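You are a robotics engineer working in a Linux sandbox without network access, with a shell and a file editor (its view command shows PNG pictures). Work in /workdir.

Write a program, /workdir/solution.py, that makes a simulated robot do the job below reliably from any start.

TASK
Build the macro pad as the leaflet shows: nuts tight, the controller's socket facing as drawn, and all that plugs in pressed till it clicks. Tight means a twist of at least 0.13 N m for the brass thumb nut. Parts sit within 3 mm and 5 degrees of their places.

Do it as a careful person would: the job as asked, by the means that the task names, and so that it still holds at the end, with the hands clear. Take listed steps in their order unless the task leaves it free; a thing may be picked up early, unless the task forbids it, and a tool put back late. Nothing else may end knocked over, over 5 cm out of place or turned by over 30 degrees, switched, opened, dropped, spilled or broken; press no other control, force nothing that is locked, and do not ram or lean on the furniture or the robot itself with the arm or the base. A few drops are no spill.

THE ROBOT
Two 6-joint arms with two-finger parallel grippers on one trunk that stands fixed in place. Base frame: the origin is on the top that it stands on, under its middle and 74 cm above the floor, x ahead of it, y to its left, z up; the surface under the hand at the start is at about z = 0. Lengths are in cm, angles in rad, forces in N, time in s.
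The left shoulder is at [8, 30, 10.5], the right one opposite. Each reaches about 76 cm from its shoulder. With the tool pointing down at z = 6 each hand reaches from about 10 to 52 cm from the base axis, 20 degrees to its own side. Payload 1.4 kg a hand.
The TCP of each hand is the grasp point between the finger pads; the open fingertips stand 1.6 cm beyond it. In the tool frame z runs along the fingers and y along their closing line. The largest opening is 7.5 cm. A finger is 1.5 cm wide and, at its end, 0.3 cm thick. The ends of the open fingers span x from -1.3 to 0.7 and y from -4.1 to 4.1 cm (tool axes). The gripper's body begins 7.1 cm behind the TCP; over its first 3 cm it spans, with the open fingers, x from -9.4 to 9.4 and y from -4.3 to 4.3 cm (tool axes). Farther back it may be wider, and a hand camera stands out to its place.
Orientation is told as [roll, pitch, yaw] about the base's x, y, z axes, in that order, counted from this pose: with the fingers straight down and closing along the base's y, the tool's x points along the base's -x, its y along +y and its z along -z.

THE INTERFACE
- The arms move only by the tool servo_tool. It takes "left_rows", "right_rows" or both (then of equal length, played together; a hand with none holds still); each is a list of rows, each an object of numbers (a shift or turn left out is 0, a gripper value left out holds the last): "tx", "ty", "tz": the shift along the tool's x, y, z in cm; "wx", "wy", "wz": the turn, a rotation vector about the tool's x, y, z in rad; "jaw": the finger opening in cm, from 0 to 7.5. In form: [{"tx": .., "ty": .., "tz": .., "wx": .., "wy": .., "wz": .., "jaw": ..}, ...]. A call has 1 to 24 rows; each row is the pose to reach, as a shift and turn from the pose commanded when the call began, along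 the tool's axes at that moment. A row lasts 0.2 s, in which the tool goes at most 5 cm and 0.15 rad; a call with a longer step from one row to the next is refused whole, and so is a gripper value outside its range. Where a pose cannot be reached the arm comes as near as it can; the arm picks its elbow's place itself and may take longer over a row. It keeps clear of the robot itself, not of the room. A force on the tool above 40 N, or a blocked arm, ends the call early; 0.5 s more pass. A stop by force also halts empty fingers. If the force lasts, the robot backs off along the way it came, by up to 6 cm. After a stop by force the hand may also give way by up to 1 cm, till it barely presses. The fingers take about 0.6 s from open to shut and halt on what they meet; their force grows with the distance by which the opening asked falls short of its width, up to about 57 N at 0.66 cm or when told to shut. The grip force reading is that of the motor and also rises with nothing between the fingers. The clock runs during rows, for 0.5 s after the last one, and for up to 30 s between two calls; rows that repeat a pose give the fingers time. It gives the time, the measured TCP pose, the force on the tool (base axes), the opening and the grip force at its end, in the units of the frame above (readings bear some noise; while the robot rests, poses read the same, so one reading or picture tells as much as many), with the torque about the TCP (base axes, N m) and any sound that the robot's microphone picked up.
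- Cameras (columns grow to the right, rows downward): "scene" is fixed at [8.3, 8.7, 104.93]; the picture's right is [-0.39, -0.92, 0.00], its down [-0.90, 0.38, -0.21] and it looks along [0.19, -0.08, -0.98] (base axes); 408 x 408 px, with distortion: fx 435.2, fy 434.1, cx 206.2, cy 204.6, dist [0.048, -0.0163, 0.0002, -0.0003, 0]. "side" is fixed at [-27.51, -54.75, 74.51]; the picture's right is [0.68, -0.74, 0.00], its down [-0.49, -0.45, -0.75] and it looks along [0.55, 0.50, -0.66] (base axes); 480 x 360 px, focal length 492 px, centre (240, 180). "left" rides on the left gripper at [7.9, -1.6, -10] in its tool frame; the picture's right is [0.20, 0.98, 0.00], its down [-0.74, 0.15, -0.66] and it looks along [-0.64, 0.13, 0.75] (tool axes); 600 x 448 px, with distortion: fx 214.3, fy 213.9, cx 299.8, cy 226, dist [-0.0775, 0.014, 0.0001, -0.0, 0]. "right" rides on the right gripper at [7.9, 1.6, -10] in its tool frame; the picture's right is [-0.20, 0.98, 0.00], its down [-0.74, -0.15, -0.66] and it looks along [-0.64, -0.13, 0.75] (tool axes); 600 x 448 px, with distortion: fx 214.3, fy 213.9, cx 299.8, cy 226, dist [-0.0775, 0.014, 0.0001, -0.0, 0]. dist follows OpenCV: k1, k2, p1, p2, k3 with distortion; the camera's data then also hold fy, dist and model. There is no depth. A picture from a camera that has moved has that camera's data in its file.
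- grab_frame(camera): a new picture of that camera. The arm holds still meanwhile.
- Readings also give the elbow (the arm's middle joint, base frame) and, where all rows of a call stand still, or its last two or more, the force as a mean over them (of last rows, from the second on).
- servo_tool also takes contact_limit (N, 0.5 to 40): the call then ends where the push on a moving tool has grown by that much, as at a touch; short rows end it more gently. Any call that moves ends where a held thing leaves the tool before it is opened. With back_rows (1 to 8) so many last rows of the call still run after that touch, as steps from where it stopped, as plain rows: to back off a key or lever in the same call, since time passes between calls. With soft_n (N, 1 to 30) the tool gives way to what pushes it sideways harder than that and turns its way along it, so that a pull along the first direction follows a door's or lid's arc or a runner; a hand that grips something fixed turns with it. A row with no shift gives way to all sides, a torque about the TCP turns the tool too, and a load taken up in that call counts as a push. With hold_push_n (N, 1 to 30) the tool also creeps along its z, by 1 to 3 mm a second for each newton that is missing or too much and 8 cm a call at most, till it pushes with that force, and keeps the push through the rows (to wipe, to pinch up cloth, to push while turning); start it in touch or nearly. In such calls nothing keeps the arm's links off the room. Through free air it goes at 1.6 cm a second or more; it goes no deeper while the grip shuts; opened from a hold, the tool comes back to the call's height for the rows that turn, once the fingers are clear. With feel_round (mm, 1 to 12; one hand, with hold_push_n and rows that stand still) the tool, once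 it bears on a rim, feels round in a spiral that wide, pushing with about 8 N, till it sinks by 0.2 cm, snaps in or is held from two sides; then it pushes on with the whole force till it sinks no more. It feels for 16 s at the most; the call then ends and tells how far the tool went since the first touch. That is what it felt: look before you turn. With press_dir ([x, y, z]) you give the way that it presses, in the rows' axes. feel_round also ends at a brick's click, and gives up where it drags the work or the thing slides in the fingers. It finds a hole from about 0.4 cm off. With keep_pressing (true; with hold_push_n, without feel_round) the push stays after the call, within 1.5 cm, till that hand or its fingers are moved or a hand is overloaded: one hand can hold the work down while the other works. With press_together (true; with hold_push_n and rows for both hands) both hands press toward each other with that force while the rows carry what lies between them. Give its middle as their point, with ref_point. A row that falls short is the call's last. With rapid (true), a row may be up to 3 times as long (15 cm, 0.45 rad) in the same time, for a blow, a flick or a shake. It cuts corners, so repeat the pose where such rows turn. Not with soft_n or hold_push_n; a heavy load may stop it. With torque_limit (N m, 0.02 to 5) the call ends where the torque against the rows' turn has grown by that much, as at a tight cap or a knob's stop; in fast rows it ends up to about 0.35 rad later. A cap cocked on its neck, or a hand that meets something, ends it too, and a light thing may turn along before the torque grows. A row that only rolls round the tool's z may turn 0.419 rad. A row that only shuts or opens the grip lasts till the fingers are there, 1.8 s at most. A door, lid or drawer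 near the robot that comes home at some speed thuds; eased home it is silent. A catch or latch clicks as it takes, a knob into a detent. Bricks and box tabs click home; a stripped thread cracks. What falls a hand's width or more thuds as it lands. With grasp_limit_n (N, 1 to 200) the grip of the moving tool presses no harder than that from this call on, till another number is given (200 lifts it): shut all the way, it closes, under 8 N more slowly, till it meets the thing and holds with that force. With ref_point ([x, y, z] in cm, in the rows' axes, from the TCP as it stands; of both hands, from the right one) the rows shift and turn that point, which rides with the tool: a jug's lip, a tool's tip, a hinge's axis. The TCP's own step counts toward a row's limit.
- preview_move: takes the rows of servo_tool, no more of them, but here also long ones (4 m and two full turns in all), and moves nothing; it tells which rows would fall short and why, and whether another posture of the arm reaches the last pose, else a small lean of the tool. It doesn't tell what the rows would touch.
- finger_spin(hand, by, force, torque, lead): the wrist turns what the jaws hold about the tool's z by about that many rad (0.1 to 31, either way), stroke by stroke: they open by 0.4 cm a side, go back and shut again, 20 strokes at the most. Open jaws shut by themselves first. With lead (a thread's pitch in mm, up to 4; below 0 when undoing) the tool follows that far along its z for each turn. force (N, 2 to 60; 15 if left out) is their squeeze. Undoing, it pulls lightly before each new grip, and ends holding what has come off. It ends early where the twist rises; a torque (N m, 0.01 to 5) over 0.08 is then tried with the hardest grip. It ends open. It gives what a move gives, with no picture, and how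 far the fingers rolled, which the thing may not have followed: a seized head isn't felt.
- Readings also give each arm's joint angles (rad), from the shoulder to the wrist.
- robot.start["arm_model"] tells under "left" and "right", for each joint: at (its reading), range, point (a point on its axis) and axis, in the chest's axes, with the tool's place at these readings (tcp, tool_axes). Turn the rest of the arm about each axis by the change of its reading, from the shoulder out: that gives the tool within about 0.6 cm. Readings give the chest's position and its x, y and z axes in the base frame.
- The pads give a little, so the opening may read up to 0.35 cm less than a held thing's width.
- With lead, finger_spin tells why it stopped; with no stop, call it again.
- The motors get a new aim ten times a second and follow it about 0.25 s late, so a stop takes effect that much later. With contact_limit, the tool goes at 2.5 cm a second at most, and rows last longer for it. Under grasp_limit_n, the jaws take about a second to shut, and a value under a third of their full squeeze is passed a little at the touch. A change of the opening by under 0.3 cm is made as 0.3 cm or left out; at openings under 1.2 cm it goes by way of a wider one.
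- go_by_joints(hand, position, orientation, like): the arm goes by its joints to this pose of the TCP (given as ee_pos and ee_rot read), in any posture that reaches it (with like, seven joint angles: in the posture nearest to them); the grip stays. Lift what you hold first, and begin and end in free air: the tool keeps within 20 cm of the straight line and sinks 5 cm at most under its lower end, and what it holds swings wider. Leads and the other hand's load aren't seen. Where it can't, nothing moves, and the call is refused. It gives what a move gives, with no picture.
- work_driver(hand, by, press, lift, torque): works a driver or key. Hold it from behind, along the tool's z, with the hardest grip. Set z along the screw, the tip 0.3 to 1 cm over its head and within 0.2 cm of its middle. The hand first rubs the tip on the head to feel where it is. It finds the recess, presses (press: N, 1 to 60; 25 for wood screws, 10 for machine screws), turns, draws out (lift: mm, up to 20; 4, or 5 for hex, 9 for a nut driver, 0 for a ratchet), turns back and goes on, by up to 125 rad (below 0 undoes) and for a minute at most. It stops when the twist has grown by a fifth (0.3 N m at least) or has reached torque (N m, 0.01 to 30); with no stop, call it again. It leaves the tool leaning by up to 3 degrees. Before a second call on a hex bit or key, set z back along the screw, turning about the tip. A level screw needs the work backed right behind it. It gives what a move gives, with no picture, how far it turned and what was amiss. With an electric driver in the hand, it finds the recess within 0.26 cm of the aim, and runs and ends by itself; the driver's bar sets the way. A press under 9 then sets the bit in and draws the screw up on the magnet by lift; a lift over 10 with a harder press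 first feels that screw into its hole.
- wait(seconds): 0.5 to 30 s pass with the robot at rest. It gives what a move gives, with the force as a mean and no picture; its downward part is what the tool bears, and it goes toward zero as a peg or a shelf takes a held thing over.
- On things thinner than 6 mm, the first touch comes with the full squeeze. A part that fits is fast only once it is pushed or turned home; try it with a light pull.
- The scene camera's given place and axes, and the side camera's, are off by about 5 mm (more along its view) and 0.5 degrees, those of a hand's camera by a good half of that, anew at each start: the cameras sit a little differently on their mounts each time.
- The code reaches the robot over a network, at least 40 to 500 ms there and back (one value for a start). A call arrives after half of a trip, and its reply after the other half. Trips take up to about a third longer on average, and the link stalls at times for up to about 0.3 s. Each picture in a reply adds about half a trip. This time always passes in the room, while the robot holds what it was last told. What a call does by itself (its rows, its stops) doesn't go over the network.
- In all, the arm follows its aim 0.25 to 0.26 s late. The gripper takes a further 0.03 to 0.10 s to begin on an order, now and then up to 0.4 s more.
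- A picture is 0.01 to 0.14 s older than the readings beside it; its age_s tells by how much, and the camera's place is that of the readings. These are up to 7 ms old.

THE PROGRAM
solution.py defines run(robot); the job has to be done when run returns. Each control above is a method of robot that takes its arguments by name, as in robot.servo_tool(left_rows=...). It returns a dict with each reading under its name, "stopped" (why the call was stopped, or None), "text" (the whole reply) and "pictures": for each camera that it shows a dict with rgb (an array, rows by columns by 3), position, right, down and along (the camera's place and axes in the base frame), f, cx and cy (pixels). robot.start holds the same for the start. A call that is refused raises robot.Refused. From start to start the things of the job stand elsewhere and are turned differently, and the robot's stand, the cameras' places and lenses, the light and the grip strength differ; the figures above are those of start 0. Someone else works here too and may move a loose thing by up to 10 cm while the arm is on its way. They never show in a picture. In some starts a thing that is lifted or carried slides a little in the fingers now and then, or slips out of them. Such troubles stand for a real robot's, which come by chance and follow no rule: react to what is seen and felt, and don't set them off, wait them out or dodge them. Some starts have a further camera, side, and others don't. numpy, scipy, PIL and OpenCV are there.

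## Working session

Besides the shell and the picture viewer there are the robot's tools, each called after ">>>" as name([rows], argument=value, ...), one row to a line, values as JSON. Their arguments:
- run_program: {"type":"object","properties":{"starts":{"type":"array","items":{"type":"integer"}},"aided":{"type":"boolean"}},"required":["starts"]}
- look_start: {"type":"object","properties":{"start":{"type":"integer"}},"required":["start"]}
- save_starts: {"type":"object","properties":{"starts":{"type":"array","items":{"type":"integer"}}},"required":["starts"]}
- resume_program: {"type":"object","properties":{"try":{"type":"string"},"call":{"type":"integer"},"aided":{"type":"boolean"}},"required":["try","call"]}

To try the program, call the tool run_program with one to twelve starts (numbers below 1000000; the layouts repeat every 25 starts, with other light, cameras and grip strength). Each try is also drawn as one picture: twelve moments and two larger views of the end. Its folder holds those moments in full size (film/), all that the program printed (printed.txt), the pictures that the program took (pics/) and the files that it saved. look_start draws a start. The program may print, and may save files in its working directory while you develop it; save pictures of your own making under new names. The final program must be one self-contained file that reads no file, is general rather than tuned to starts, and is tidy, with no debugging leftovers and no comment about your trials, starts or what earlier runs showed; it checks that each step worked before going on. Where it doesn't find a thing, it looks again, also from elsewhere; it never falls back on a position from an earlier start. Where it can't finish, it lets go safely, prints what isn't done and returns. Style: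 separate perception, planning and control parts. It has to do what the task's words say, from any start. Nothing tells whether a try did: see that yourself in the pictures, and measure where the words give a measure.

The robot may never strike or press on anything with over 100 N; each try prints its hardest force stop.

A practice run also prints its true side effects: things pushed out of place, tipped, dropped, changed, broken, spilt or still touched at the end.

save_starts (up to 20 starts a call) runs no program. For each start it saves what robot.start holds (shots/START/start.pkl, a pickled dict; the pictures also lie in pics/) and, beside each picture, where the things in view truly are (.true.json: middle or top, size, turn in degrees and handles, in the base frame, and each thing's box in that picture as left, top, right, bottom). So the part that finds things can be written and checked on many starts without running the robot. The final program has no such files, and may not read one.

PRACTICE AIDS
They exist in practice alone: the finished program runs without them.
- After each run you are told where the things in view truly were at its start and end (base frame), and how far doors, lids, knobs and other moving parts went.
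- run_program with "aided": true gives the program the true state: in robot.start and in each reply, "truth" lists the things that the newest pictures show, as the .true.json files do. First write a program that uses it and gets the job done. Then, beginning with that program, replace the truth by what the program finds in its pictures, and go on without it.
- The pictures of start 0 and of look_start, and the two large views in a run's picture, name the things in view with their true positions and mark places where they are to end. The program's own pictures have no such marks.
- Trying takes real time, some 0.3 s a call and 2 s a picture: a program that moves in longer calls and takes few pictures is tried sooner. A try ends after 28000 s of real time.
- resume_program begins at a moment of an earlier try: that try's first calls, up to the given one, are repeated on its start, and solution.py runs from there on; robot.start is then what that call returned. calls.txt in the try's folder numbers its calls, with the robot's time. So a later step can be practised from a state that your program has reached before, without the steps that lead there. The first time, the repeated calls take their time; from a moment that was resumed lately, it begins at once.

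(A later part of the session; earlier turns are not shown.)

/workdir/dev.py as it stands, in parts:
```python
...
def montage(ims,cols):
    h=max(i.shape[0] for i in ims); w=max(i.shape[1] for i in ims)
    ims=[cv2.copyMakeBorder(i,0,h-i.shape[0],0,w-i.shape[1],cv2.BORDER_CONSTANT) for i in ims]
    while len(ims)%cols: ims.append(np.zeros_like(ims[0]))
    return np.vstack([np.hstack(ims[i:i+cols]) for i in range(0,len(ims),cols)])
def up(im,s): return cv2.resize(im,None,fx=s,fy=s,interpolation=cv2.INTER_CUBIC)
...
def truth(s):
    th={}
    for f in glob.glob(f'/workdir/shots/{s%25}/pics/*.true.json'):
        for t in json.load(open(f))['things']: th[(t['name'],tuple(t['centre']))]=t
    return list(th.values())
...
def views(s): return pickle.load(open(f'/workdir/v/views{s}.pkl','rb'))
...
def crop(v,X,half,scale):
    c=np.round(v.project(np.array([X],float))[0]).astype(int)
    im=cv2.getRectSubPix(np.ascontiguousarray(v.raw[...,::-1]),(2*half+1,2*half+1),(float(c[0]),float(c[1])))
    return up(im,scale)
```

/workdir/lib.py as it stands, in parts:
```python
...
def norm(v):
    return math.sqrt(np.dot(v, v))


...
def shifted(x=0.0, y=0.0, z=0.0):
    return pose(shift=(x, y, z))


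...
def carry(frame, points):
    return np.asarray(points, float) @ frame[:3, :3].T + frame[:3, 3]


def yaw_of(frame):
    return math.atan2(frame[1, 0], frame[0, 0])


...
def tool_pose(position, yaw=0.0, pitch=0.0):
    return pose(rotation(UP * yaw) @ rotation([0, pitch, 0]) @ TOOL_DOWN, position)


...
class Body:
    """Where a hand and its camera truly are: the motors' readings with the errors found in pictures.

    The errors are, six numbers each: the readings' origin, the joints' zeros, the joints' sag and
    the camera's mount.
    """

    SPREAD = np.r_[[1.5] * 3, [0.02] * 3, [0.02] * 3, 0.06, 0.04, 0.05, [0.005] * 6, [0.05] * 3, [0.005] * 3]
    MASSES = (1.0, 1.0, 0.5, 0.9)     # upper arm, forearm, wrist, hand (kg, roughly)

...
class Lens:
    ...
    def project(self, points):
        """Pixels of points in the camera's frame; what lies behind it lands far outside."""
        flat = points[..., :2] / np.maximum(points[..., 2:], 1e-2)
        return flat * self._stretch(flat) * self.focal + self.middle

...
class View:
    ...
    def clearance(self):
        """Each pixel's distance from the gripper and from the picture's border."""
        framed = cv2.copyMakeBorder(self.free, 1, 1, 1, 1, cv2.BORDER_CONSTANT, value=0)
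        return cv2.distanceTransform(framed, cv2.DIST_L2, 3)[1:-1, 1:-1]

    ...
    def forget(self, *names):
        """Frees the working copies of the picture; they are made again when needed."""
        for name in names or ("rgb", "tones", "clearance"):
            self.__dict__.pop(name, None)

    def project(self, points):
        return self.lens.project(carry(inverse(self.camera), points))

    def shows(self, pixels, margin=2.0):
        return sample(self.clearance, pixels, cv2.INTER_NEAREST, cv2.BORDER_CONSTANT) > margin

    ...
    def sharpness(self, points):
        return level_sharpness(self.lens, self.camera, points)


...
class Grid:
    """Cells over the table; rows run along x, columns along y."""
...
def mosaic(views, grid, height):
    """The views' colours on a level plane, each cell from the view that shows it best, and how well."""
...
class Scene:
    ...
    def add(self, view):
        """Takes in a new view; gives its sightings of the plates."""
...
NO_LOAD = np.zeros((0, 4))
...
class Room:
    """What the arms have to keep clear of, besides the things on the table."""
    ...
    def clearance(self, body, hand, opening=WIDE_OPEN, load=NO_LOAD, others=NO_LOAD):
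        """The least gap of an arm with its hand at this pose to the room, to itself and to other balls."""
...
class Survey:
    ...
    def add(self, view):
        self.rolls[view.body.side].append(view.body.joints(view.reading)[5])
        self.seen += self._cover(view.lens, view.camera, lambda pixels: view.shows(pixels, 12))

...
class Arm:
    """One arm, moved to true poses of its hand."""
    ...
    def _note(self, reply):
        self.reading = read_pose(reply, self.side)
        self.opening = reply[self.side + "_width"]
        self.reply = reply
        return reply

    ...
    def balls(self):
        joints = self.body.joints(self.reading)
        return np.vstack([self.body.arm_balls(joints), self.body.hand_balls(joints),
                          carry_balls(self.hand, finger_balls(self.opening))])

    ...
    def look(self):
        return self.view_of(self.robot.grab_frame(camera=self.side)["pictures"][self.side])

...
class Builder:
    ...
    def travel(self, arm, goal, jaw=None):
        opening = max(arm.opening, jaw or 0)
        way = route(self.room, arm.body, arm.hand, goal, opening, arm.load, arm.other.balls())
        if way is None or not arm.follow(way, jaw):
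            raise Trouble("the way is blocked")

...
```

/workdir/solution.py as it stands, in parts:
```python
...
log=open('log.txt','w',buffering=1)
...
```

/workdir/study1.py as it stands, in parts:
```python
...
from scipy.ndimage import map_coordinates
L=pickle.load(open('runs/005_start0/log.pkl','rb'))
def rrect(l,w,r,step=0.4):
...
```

View /workdir/v/leaf0.png

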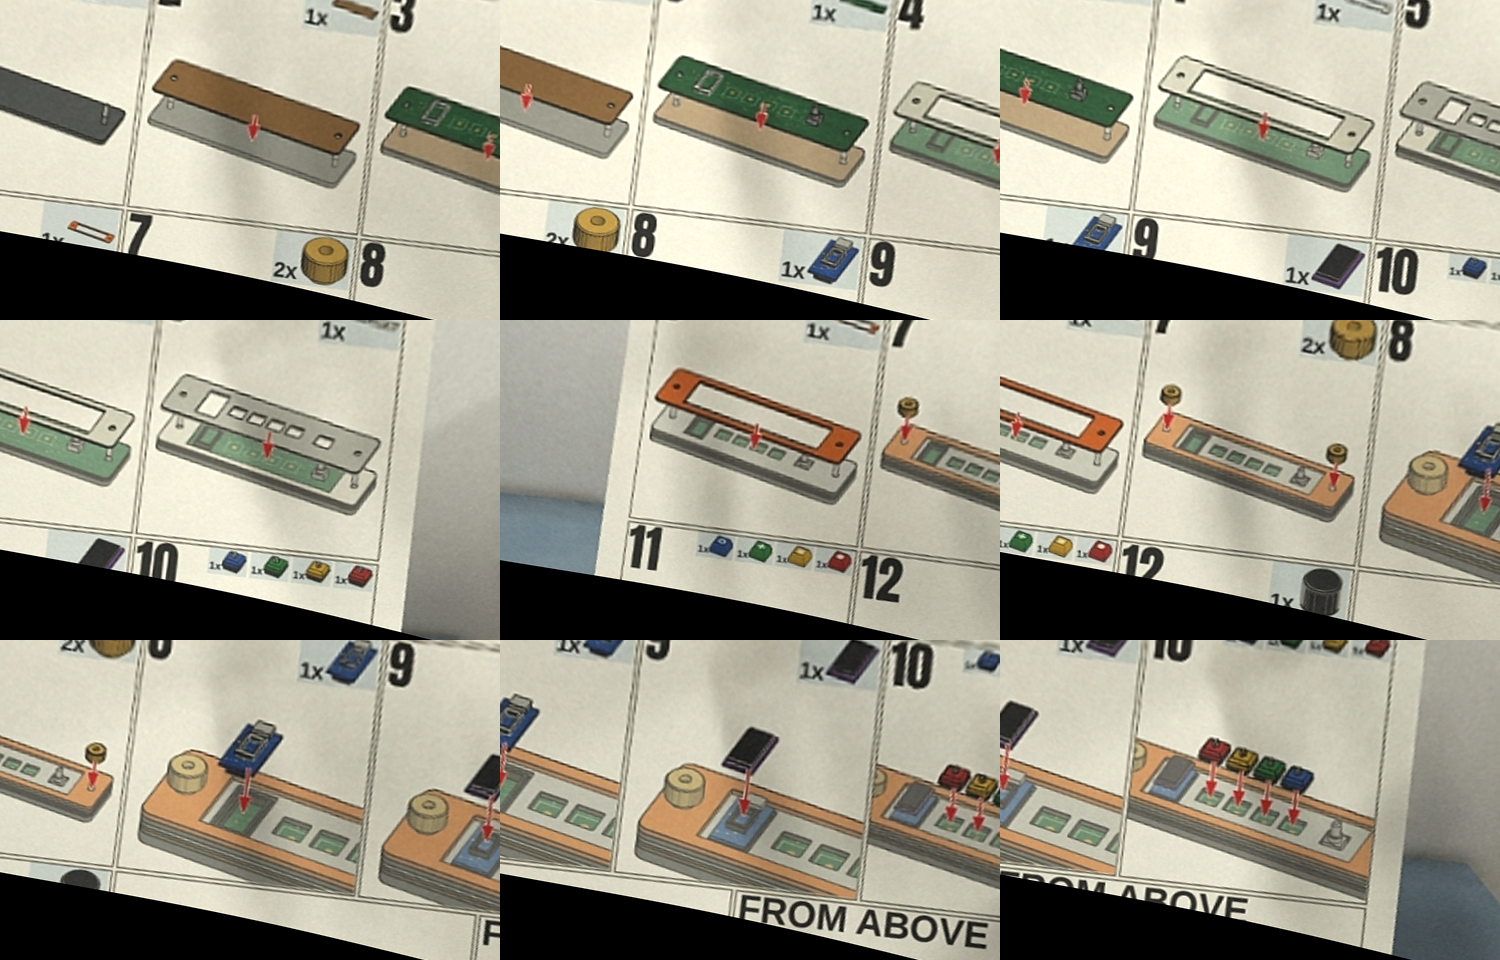

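View /workdir/runs/011_start12/pics/150_right.png

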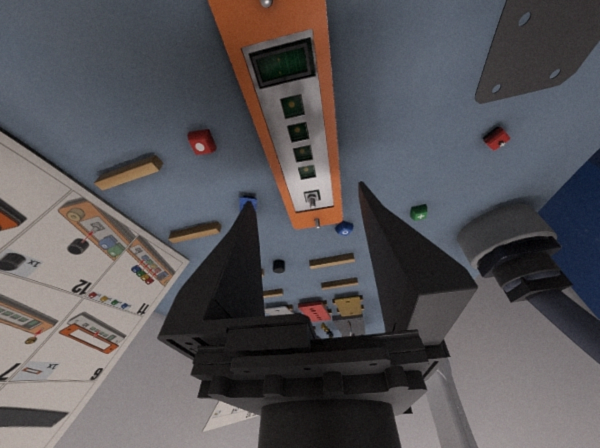

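```bash
cd /workdir && cat > t.py <<'E'
from dev import *
L=pickle.load(open('runs/005_start0/log.pkl','rb'))
ims=[]
for i,r in enumerate(L):
    p=r['pictures'][r['hand']]
    im=p['rgb'][...,::-1]
    ims.append(cv2.putText(cv2.resize(im,None,fx=.5,fy=.5,interpolation=cv2.INTER_AREA),str(i),(5,20),0,.7,(0,255,255),2))
cv2.imwrite('v/a.png',montage(ims,6))
E
python3 t.py
```

```text
(no output)
```

View /workdir/v/a.png

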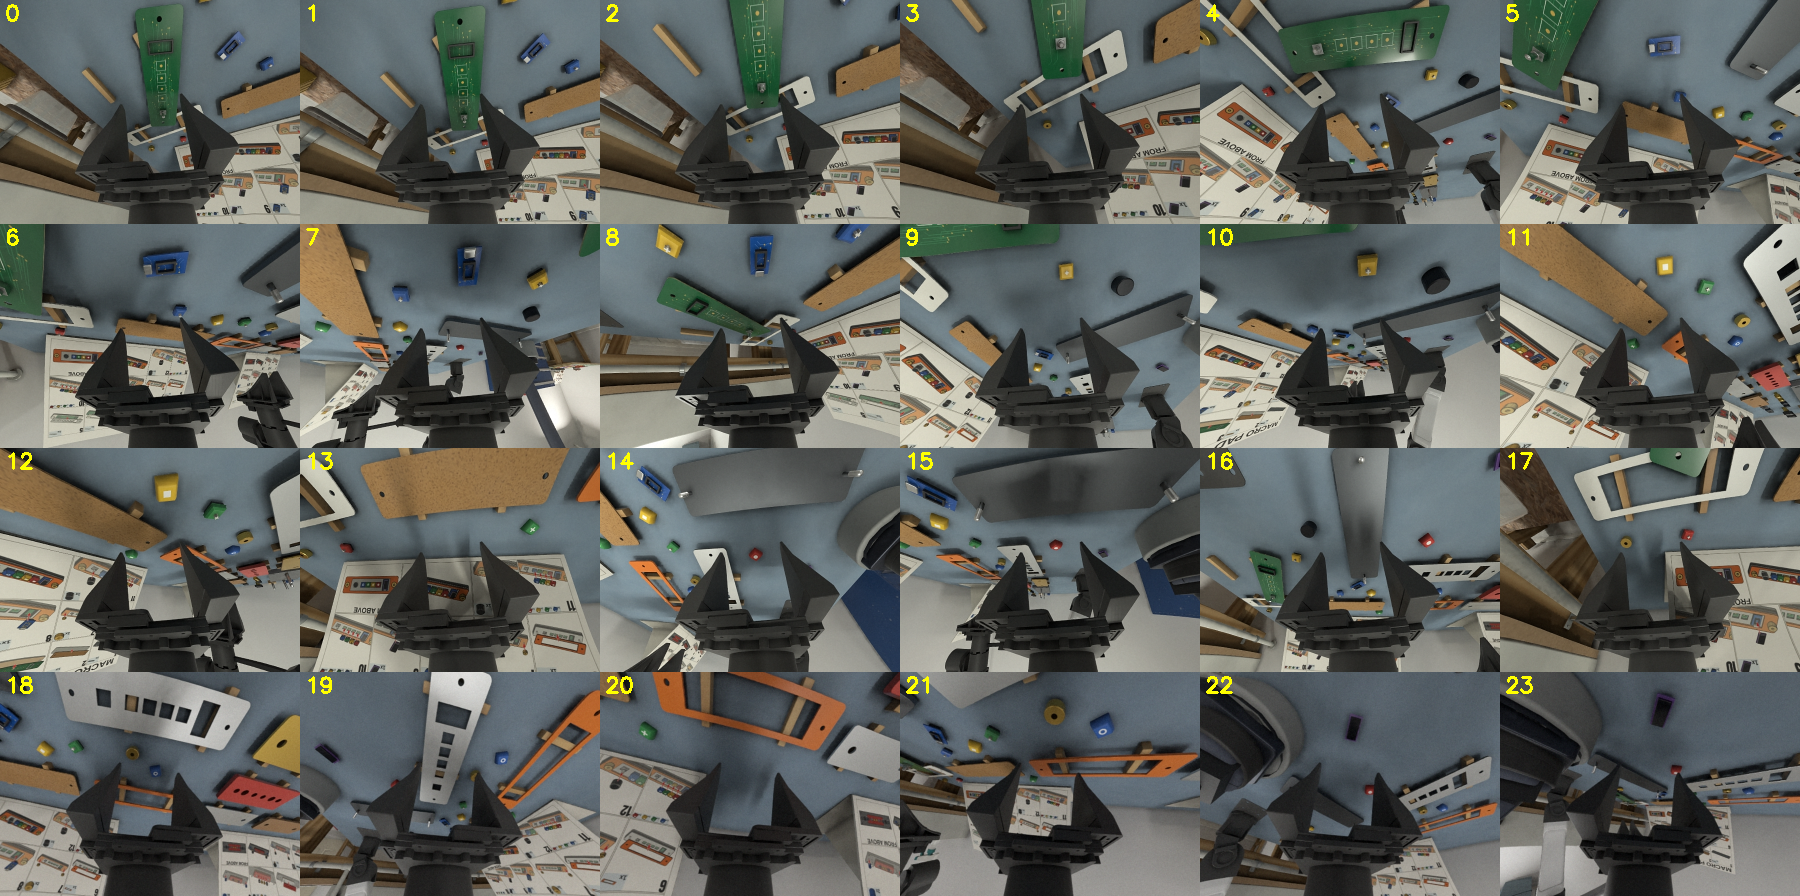

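```bash
cd /workdir && cat > t.py <<'E'
from dev import *
L=pickle.load(open('runs/005_start0/log.pkl','rb'))
ims=[]
def c(i,x,y,h=45):
    r=L[i]; p=r['pictures'][r['hand']]; im=np.ascontiguousarray(p['rgb'][...,::-1])
    X=(x-300*(i%6))*2; Y=(y-224*(i//6))*2
    o=cv2.getRectSubPix(im,(2*h,2*h),(X,Y)); o=(255*(o/255.)**.7).astype(np.uint8)
    ims.append(cv2.resize(o,(360,360),interpolation=cv2.INTER_CUBIC))
c(5,1664,45,55);c(6,165,263,55);c(7,468,265,55);c(8,760,255,55);c(14,654,483,55)
c(7,538,279,36);c(9,1066,271,36);c(10,1367,264,36);c(7,401,294,36);c(12,214,510,36)
c(11,1665,265,36);c(12,166,487,36);c(21,1102,725,36);c(21,1055,712,36);c(10,1436,277,36)
c(22,1354,727,45);c(23,1663,708,45);c(19,327,752,45);c(5,1533,55,45);c(14,685,495,36)
cv2.imwrite('v/a.png',montage(ims,5))
E
python3 t.py
```

```text
(no output)
```

View /workdir/v/a.png

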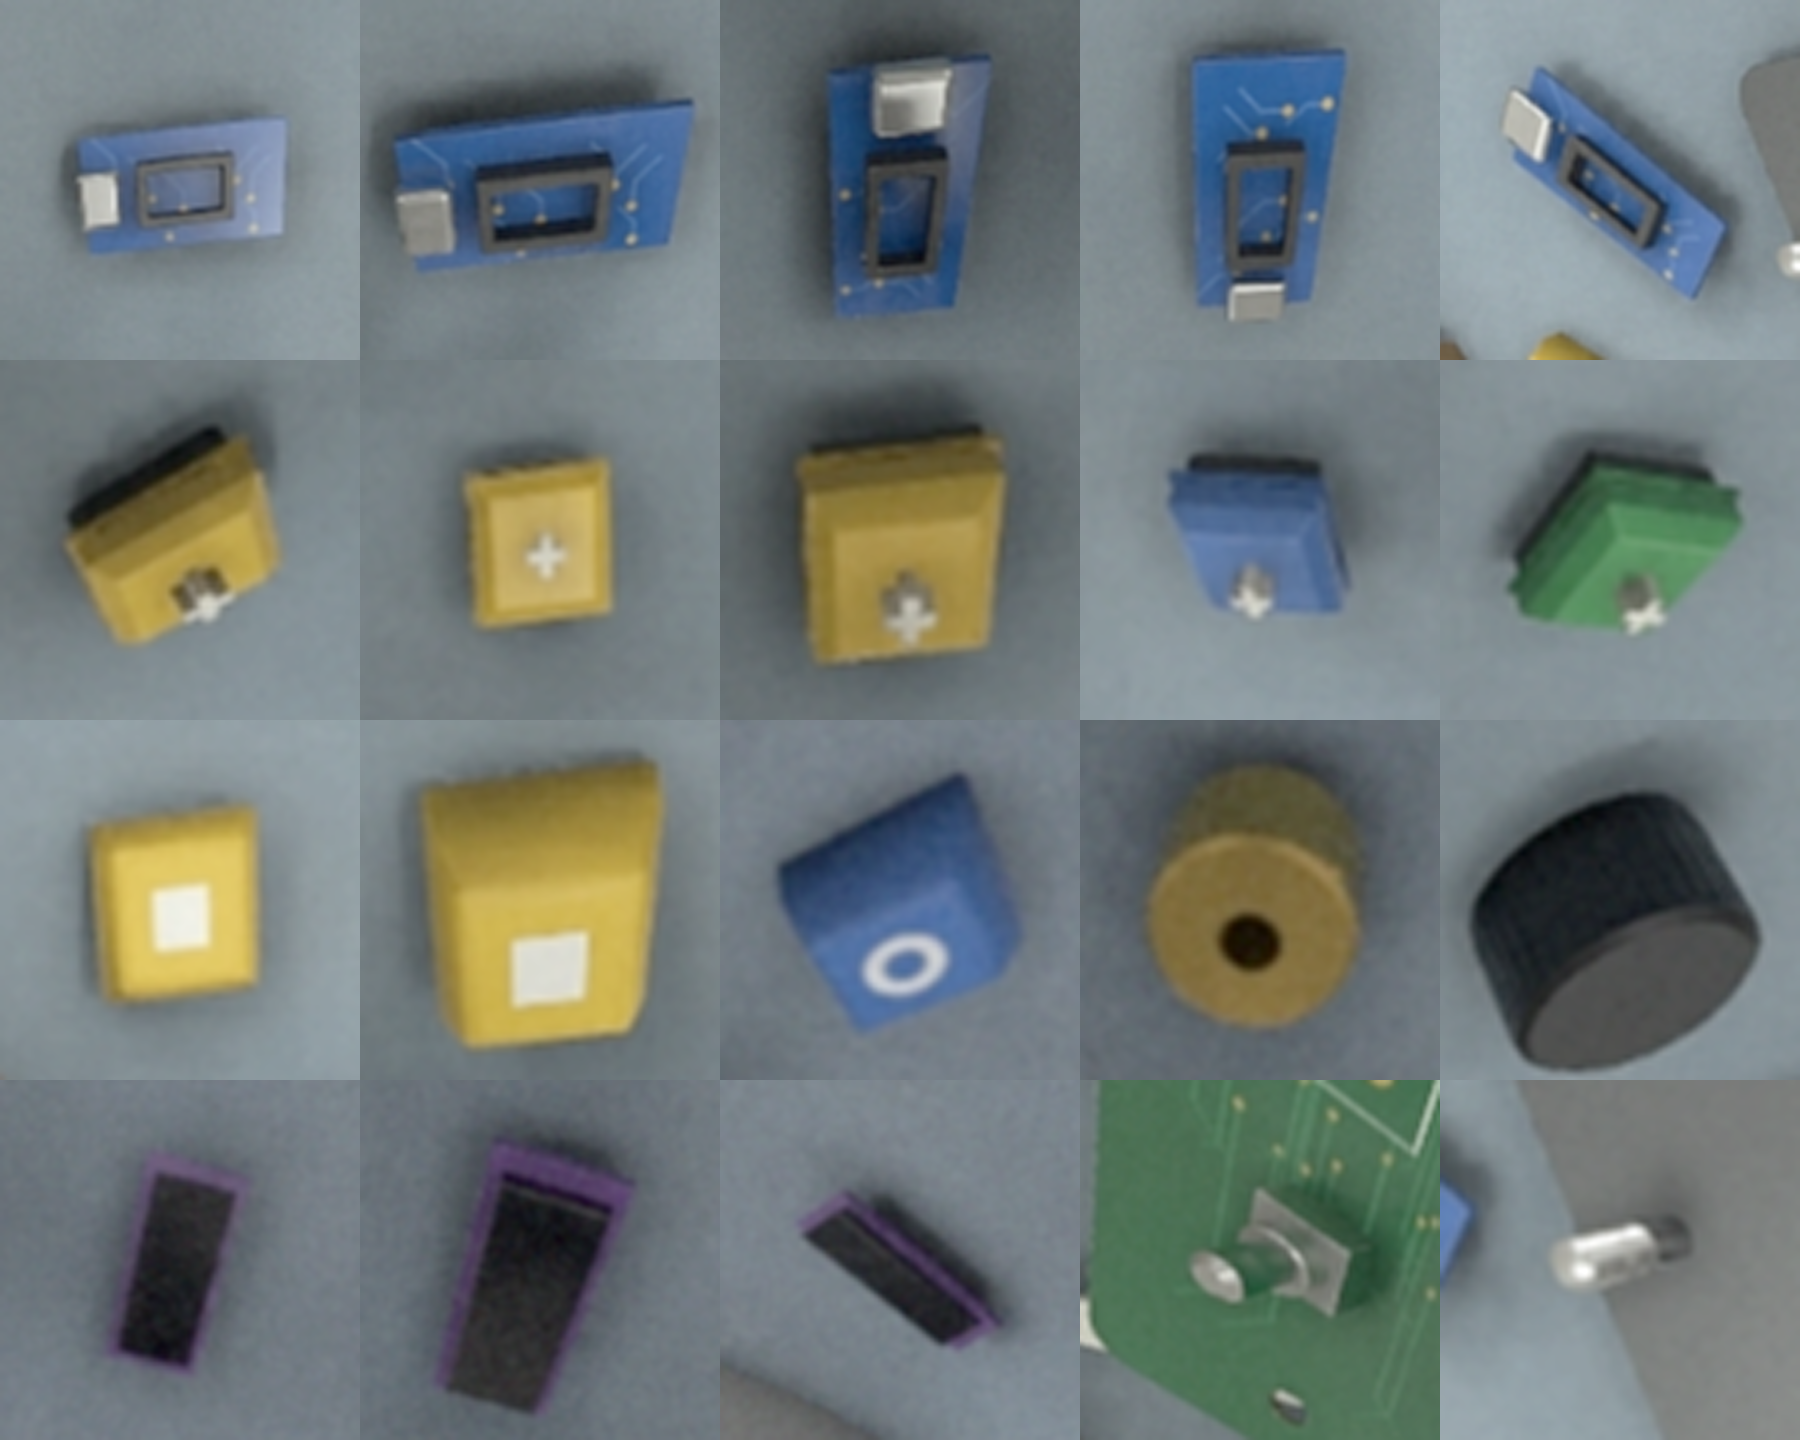

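```bash
cd /workdir && cat > t.py <<'E'
from lib import *
from dev import *
import collections
names=collections.Counter()
for s in range(25):
    for t in truth(s): names[(t['name'],tuple(t['size']))]+=1
for k,v in sorted(names.items()): print(k,v)
ORDER=['blue controller board','small display','brass thumb nut','black knob']+[c+k for c in('red','yellow','green','blue') for k in(' key switch',' keycap')]
rows=[]
for s in range(15):
    vs,F=pickle.load(open(f'v/fine{s}.pkl','rb')); T=truth(s); row=[]
    for n in ORDER:
        ts=[t for t in T if n in t['name'] or (n=='black knob' and 'knob' in t['name'])]
        im=np.zeros((110,110,3),np.uint8)
        if ts:
            c=np.array(ts[0]['centre'])
            w=[float(v.sharpness(c)*v.shows(v.project(c[None]),10)[0]) for v in vs]
            v=vs[int(np.argmax(w))]
            if max(w)>0:
                im=cv2.resize(crop(v,c,22,1),(110,110),interpolation=cv2.INTER_CUBIC); im=(255*(im/255.)**.7).astype(np.uint8)
        row.append(im)
    rows+=row
cv2.imwrite('v/a.png',montage(rows,12))
E
python3 t.py
```

```text
('blue controller board', (1.8, 3.5, 1.2)) 24
('blue key switch', (1.6, 1.6, 1.5)) 25
('brass thumb nut', (1.8, 1.8, 1.3)) 50
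('cork sheet', (20.0, 5.6, 0.2)) 25
('green circuit board', (20.0, 5.6, 2.1)) 25
('green key switch', (1.6, 1.6, 1.5)) 25
('green keycap', (1.8, 1.8, 1.1)) 3
('macro pad base', (20.0, 5.6, 3.2)) 25
('macro pad switch plate', (20.0, 5.6, 0.3)) 25
('orange top frame', (20.0, 5.6, 0.3)) 25
('red key switch', (1.6, 1.6, 1.5)) 25
('red keycap', (1.8, 1.8, 1.1)) 25
('small display', (1.5, 3.0, 1.0)) 25
('white spacer', (20.0, 5.6, 0.2)) 25
('yellow key switch', (1.6, 1.6, 1.5)) 24
('yellow keycap', (1.8, 1.8, 1.1)) 24
```

View /workdir/v/a.png

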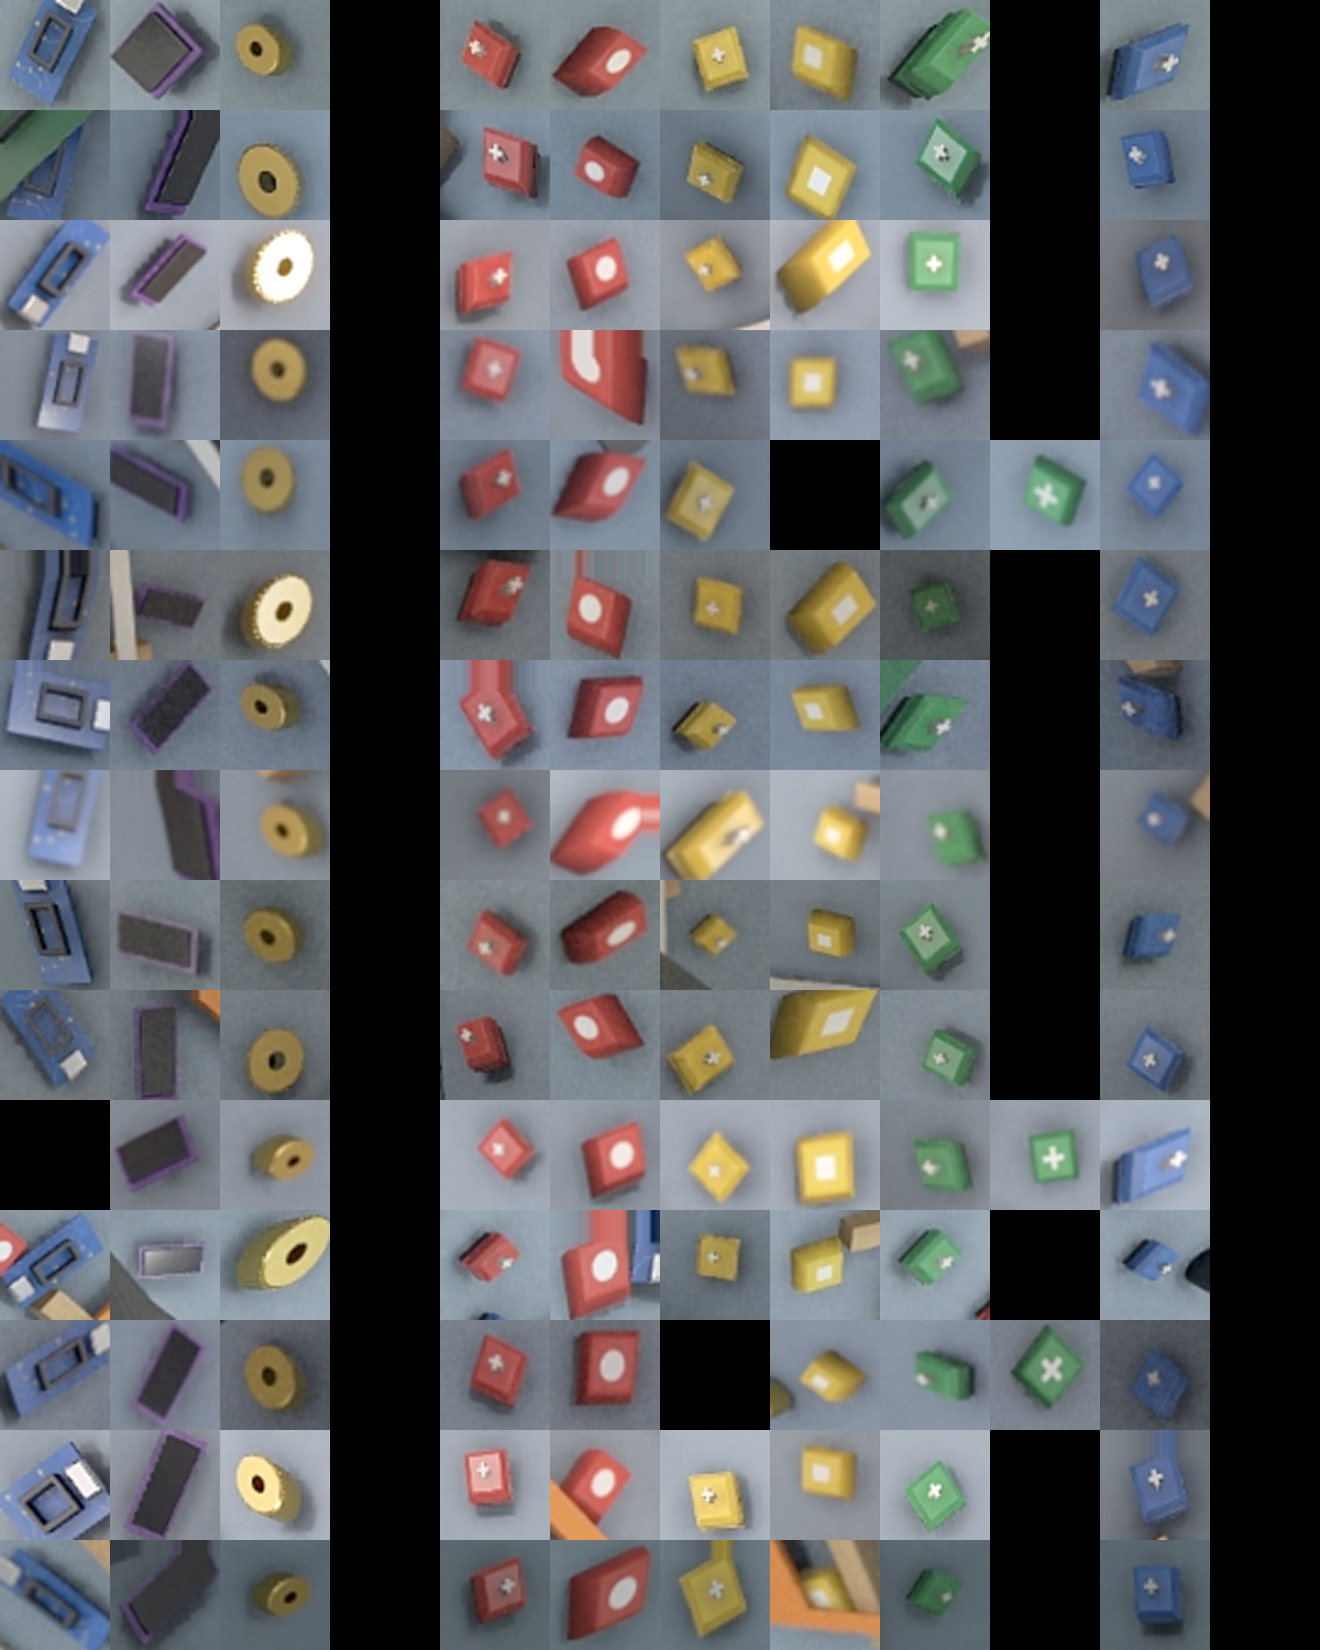

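```bash
cd /workdir && cat > t.py <<'E'
from lib import *
from dev import *
S,bodies,pad=pickle.load(open('runs/011_start12/scene2.pkl','rb'))
print(len(S.views),pad.round(3))
g=Grid(.1,(-4,60),(-60,24))
rgb,w=mosaic(S.views[:17]+S.views[-3:],g,.7)
im=np.ascontiguousarray(np.clip(rgb*1.2,0,255).astype(np.uint8)[::-1,::-1,::-1])
for x in range(0,60,10):
    for y in range(-60,24,10):
        p=(int((24-y)*10),int((60-x)*10)); cv2.circle(im,p,2,(0,255,255),-1); cv2.putText(im,f'{x},{y}',p,0,.35,(0,255,255))
cv2.imwrite('v/a.png',up(im,1.6))
E
python3 t.py; tail -5 runs/011_start12/calls.txt
```

```text
33 [[  0.074  -0.997   0.     23.337]
 [  0.997   0.074   0.    -21.062]
 [  0.      0.      1.      0.   ]
 [  0.      0.      0.      1.   ]]
122 172.2 s servo_tool
123 172.3 s grab_frame
124 173.4 s servo_tool
125 174.4 s servo_tool
126 174.5 s grab_frame
```

View /workdir/v/a.png

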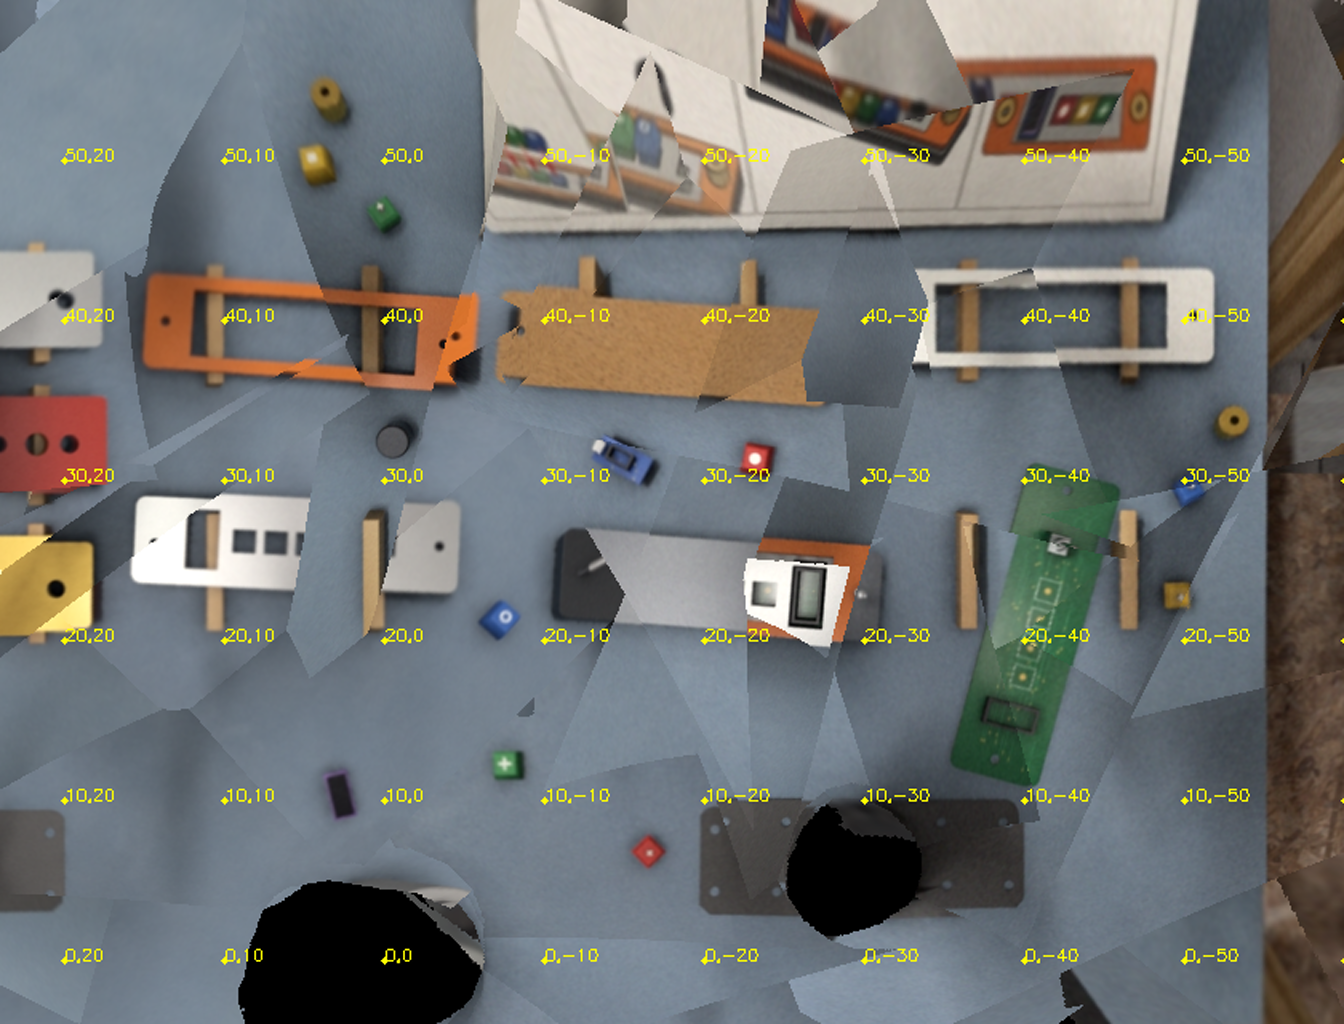

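```bash
cd /workdir
cat > harness.py <<'E'
import sys; sys.path.insert(0,'/workdir')
from lib import *
import pickle,time
np.set_printoptions(suppress=True,linewidth=200,precision=2)
log=open('log.txt','w',buffering=1)
def P(*a): print(*a,file=log)
def show(f): return f"{f[:3,3]} yaw {np.degrees(yaw_of(f)):.1f} lean {np.degrees(f[2,:2])}"
def deg(t): return t*[1,1,1,57.3,57.3,57.3]
def txt(a):
    r=a.reply; snd=[l for l in r['text'].split('\n') if not l.startswith(('left','right','chest','t:'))]
    return f"stopped={r['stopped']} w={a.opening} gf={r[a.side+'_finger_force']} F={r[a.side+'_contact_force']} t={r['t']} {snd}"
def restore(robot,path):
    data=pickle.load(open(path,'rb')); S,bodies=data[:2]
    r=robot.wait(seconds=.5)
    B=Builder.__new__(Builder); B.arms=[]
    for b in bodies:
        a=Arm.__new__(Arm); a.robot=robot; a.side=b.side; a.body=b; a.table_colour=S.views[-1].table; a.load=NO_LOAD; a._note(r); B.arms.append(a)
    B.right,B.left=B.arms; B.right.other,B.left.other=B.left,B.right
    B.scene=S; B.room=Room(S); B.lens=S.views[0].lens
    return (B,)+tuple(data[2:])
def save(B,path,*more):
    for v in B.scene.views: v.forget()
    pickle.dump((B.scene,[a.body for a in B.arms])+more,open(path,'wb'))
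E
cat > solution.py <<'E'
import sys; sys.path.insert(0,'/workdir')
from harness import *
def run(robot):
    B,pad=restore(robot,'/workdir/runs/011_start12/scene2.pkl'); B.room.leaflets=[(45.5,-50,-6)]
    arm=B.right; out=[]
    spots=dict(ctrl=(31.1,-14.9),cap=(31.2,-23.3),knob=(32.5,-.6),switch=(22.5,-49.5),nut=(33.3,-52.8),display=(10.3,2.8),bcap=(21,-7.3),gcap=(12,-7.8),
       socket=carry(pad,[-6.5,0,0])[:2],enc=carry(pad,[6.5,0,0])[:2])
    for name,p in spots.items():
        n=0
        cands=[(y,pt,z,off) for y,pt,z,off in [(0,-.8,5.5,7),(1.57,-.8,5.5,7),(-1.57,-.8,5.5,7),(2.6,-.8,5.5,7),(.8,-.5,5.5,0),(-.8,-.5,5.5,0),(-2.6,-.8,5.5,7),(.8,-.8,5.5,7),(-.8,-.8,5.5,7)]]
        for yaw,pitch,z,off in cands:
            h=tool_pose([0,0,z+(name in('socket','enc'))],yaw,pitch); cam=carry(h,arm.body.mount[:3,3])
            h=shifted(*(np.array(p)-cam[:2]-off*np.array([np.cos(yaw),np.sin(yaw)])))@h
            if B.room.clearance(arm.body,h,others=arm.other.balls())<1.5: continue
            try: B.travel(arm,h)
            except Trouble as e: P(name,yaw,e); continue
            v=arm.look(); B.scene.add(v); out.append((name,v)); n+=1; P(name,yaw,pitch,txt(arm))
            if n>=(2 if name in('bcap','gcap') else 5): break
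    save(B,'close.pkl',pad,out)
E
```

```text
(no output)
```

>>> resume_program(try="011_start12", call=126)

```text
start 12: the program ran to its end; ended at 286 s after 67 calls; force stops 0; side effects: none; picture: runs/012_start12/film.png
truly, at the start (base frame, cm): macro pad base middle [23.3, -21.1, 1.6], turned -94.0 degrees; cork sheet middle [37.9, -17.9, 1.3], turned -94.0 degrees; green circuit board middle [20.6, -40.8, 1.1], turned -15.0 degrees; white spacer middle [39.6, -41.5, 1.3], turned -90.0 degrees; macro pad switch plate middle [25.9, 5.5, 1.4], turned -93.0 degrees; orange top frame middle [39.0, 4.8, 1.4], turned -94.0 degrees; brass thumb nut middle [33.3, -52.8, 0.7], turned -49.0 degrees; brass thumb nut middle [53.6, 3.1, 0.7], turned -166.0 degrees; blue controller board middle [31.1, -14.9, 0.6], turned -28.0 degrees; small display middle [10.3, 2.8, 0.5], turned -77.0 degrees; red key switch middle [6.6, -16.7, 0.8], turned 135.0 degrees; green key switch middle [46.6, -0.2, 0.8], turned -54.0 degrees; blue key switch middle [29.2, -50.3, 0.8], turned 29.0 degrees; red keycap middle [31.2, -23.3, 0.6], turned 169.0 degrees; yellow keycap middle [49.8, 4.0, 0.6], turned -80.0 degrees; green keycap middle [12.0, -7.8, 0.6], turned 2.0 degrees
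truly, at the end (base frame, cm): macro pad base middle [23.3, -21.1, 1.6], turned -94.0 degrees; cork sheet middle [23.3, -21.1, 1.0], turned -94.0 degrees; green circuit board middle [23.4, -21.1, 2.1], turned 86.0 degrees; white spacer middle [23.3, -21.1, 1.3], turned -94.0 degrees; macro pad switch plate middle [23.3, -21.1, 1.6], turned 86.0 degrees; orange top frame middle [23.4, -21.1, 1.9], turned -94.0 degrees; brass thumb nut middle [33.3, -52.8, 0.7], turned -49.0 degrees; brass thumb nut middle [53.6, 3.1, 0.7], turned -166.0 degrees; blue controller board middle [31.1, -14.9, 0.6], turned -28.0 degrees; small display middle [10.3, 2.8, 0.5], turned -77.0 degrees; red key switch middle [6.6, -16.7, 0.8], turned 135.0 degrees; yellow key switch middle [22.6, -49.5, 0.8], turned -178.0 degrees; green key switch middle [46.6, -0.2, 0.8], turned -54.0 degrees; blue key switch middle [29.2, -50.3, 0.8], turned 29.0 degrees; red keycap middle [31.2, -23.3, 0.6], turned 169.0 degrees; yellow keycap middle [49.8, 4.0, 0.6], turned -80.0 degrees
```

```bash
cd /workdir && head -3 runs/012_start12/log.txt; cat > t.py <<'E'
from lib import *
from dev import *
S,bodies,pad,out=pickle.load(open('runs/012_start12/close.pkl','rb'))
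spots=dict(ctrl=(31.1,-14.9),cap=(31.2,-23.3),knob=(32.5,-.6),switch=(22.5,-49.5),nut=(33.3,-52.8),display=(10.3,2.8),bcap=(21,-7.3),gcap=(12,-7.8),
       socket=carry(pad,[-6.5,0,0])[:2],enc=carry(pad,[6.5,0,0])[:2])
ims=[]
for n,v in out:
    big=n in('socket','enc'); c=np.r_[spots[n],2 if big else .7]
    h=int(np.linalg.norm(v.project(c[None])-v.project(c[None]+v.camera[:3,0]*(3.4 if big else 2.2 if n in('ctrl','display') else 1.5))))
    im=cv2.resize(crop(v,c,h,1),(240,240),interpolation=cv2.INTER_CUBIC); ims.append(cv2.putText((255*(im/255.)**.7).astype(np.uint8),str(len(ims)),(3,14),0,.5,(0,255,255)))
cv2.imwrite('v/a.png',montage(ims,7)); print([n for n,v in out])
E
python3 t.py
```

```text
ctrl 0 -0.8 stopped=None w=6.85 gf=0.1 F=[0.6, -0.4, 0.3] t=179.2 []
ctrl 1.57 -0.8 stopped=None w=6.85 gf=0.0 F=[1.1, -0.7, 1.1] t=182.8 []
ctrl 0.8 -0.5 stopped=None w=6.85 gf=0.0 F=[1.9, 1.7, 0.7] t=185.5 []
['ctrl', 'ctrl', 'ctrl', 'ctrl', 'ctrl', 'cap', 'cap', 'cap', 'cap', 'cap', 'knob', 'knob', 'knob', 'knob', 'knob', 'switch', 'switch', 'nut', 'display', 'bcap', 'bcap', 'gcap', 'gcap', 'socket', 'socket', 'socket', 'socket', 'socket', 'enc', 'enc', 'enc', 'enc', 'enc']
```

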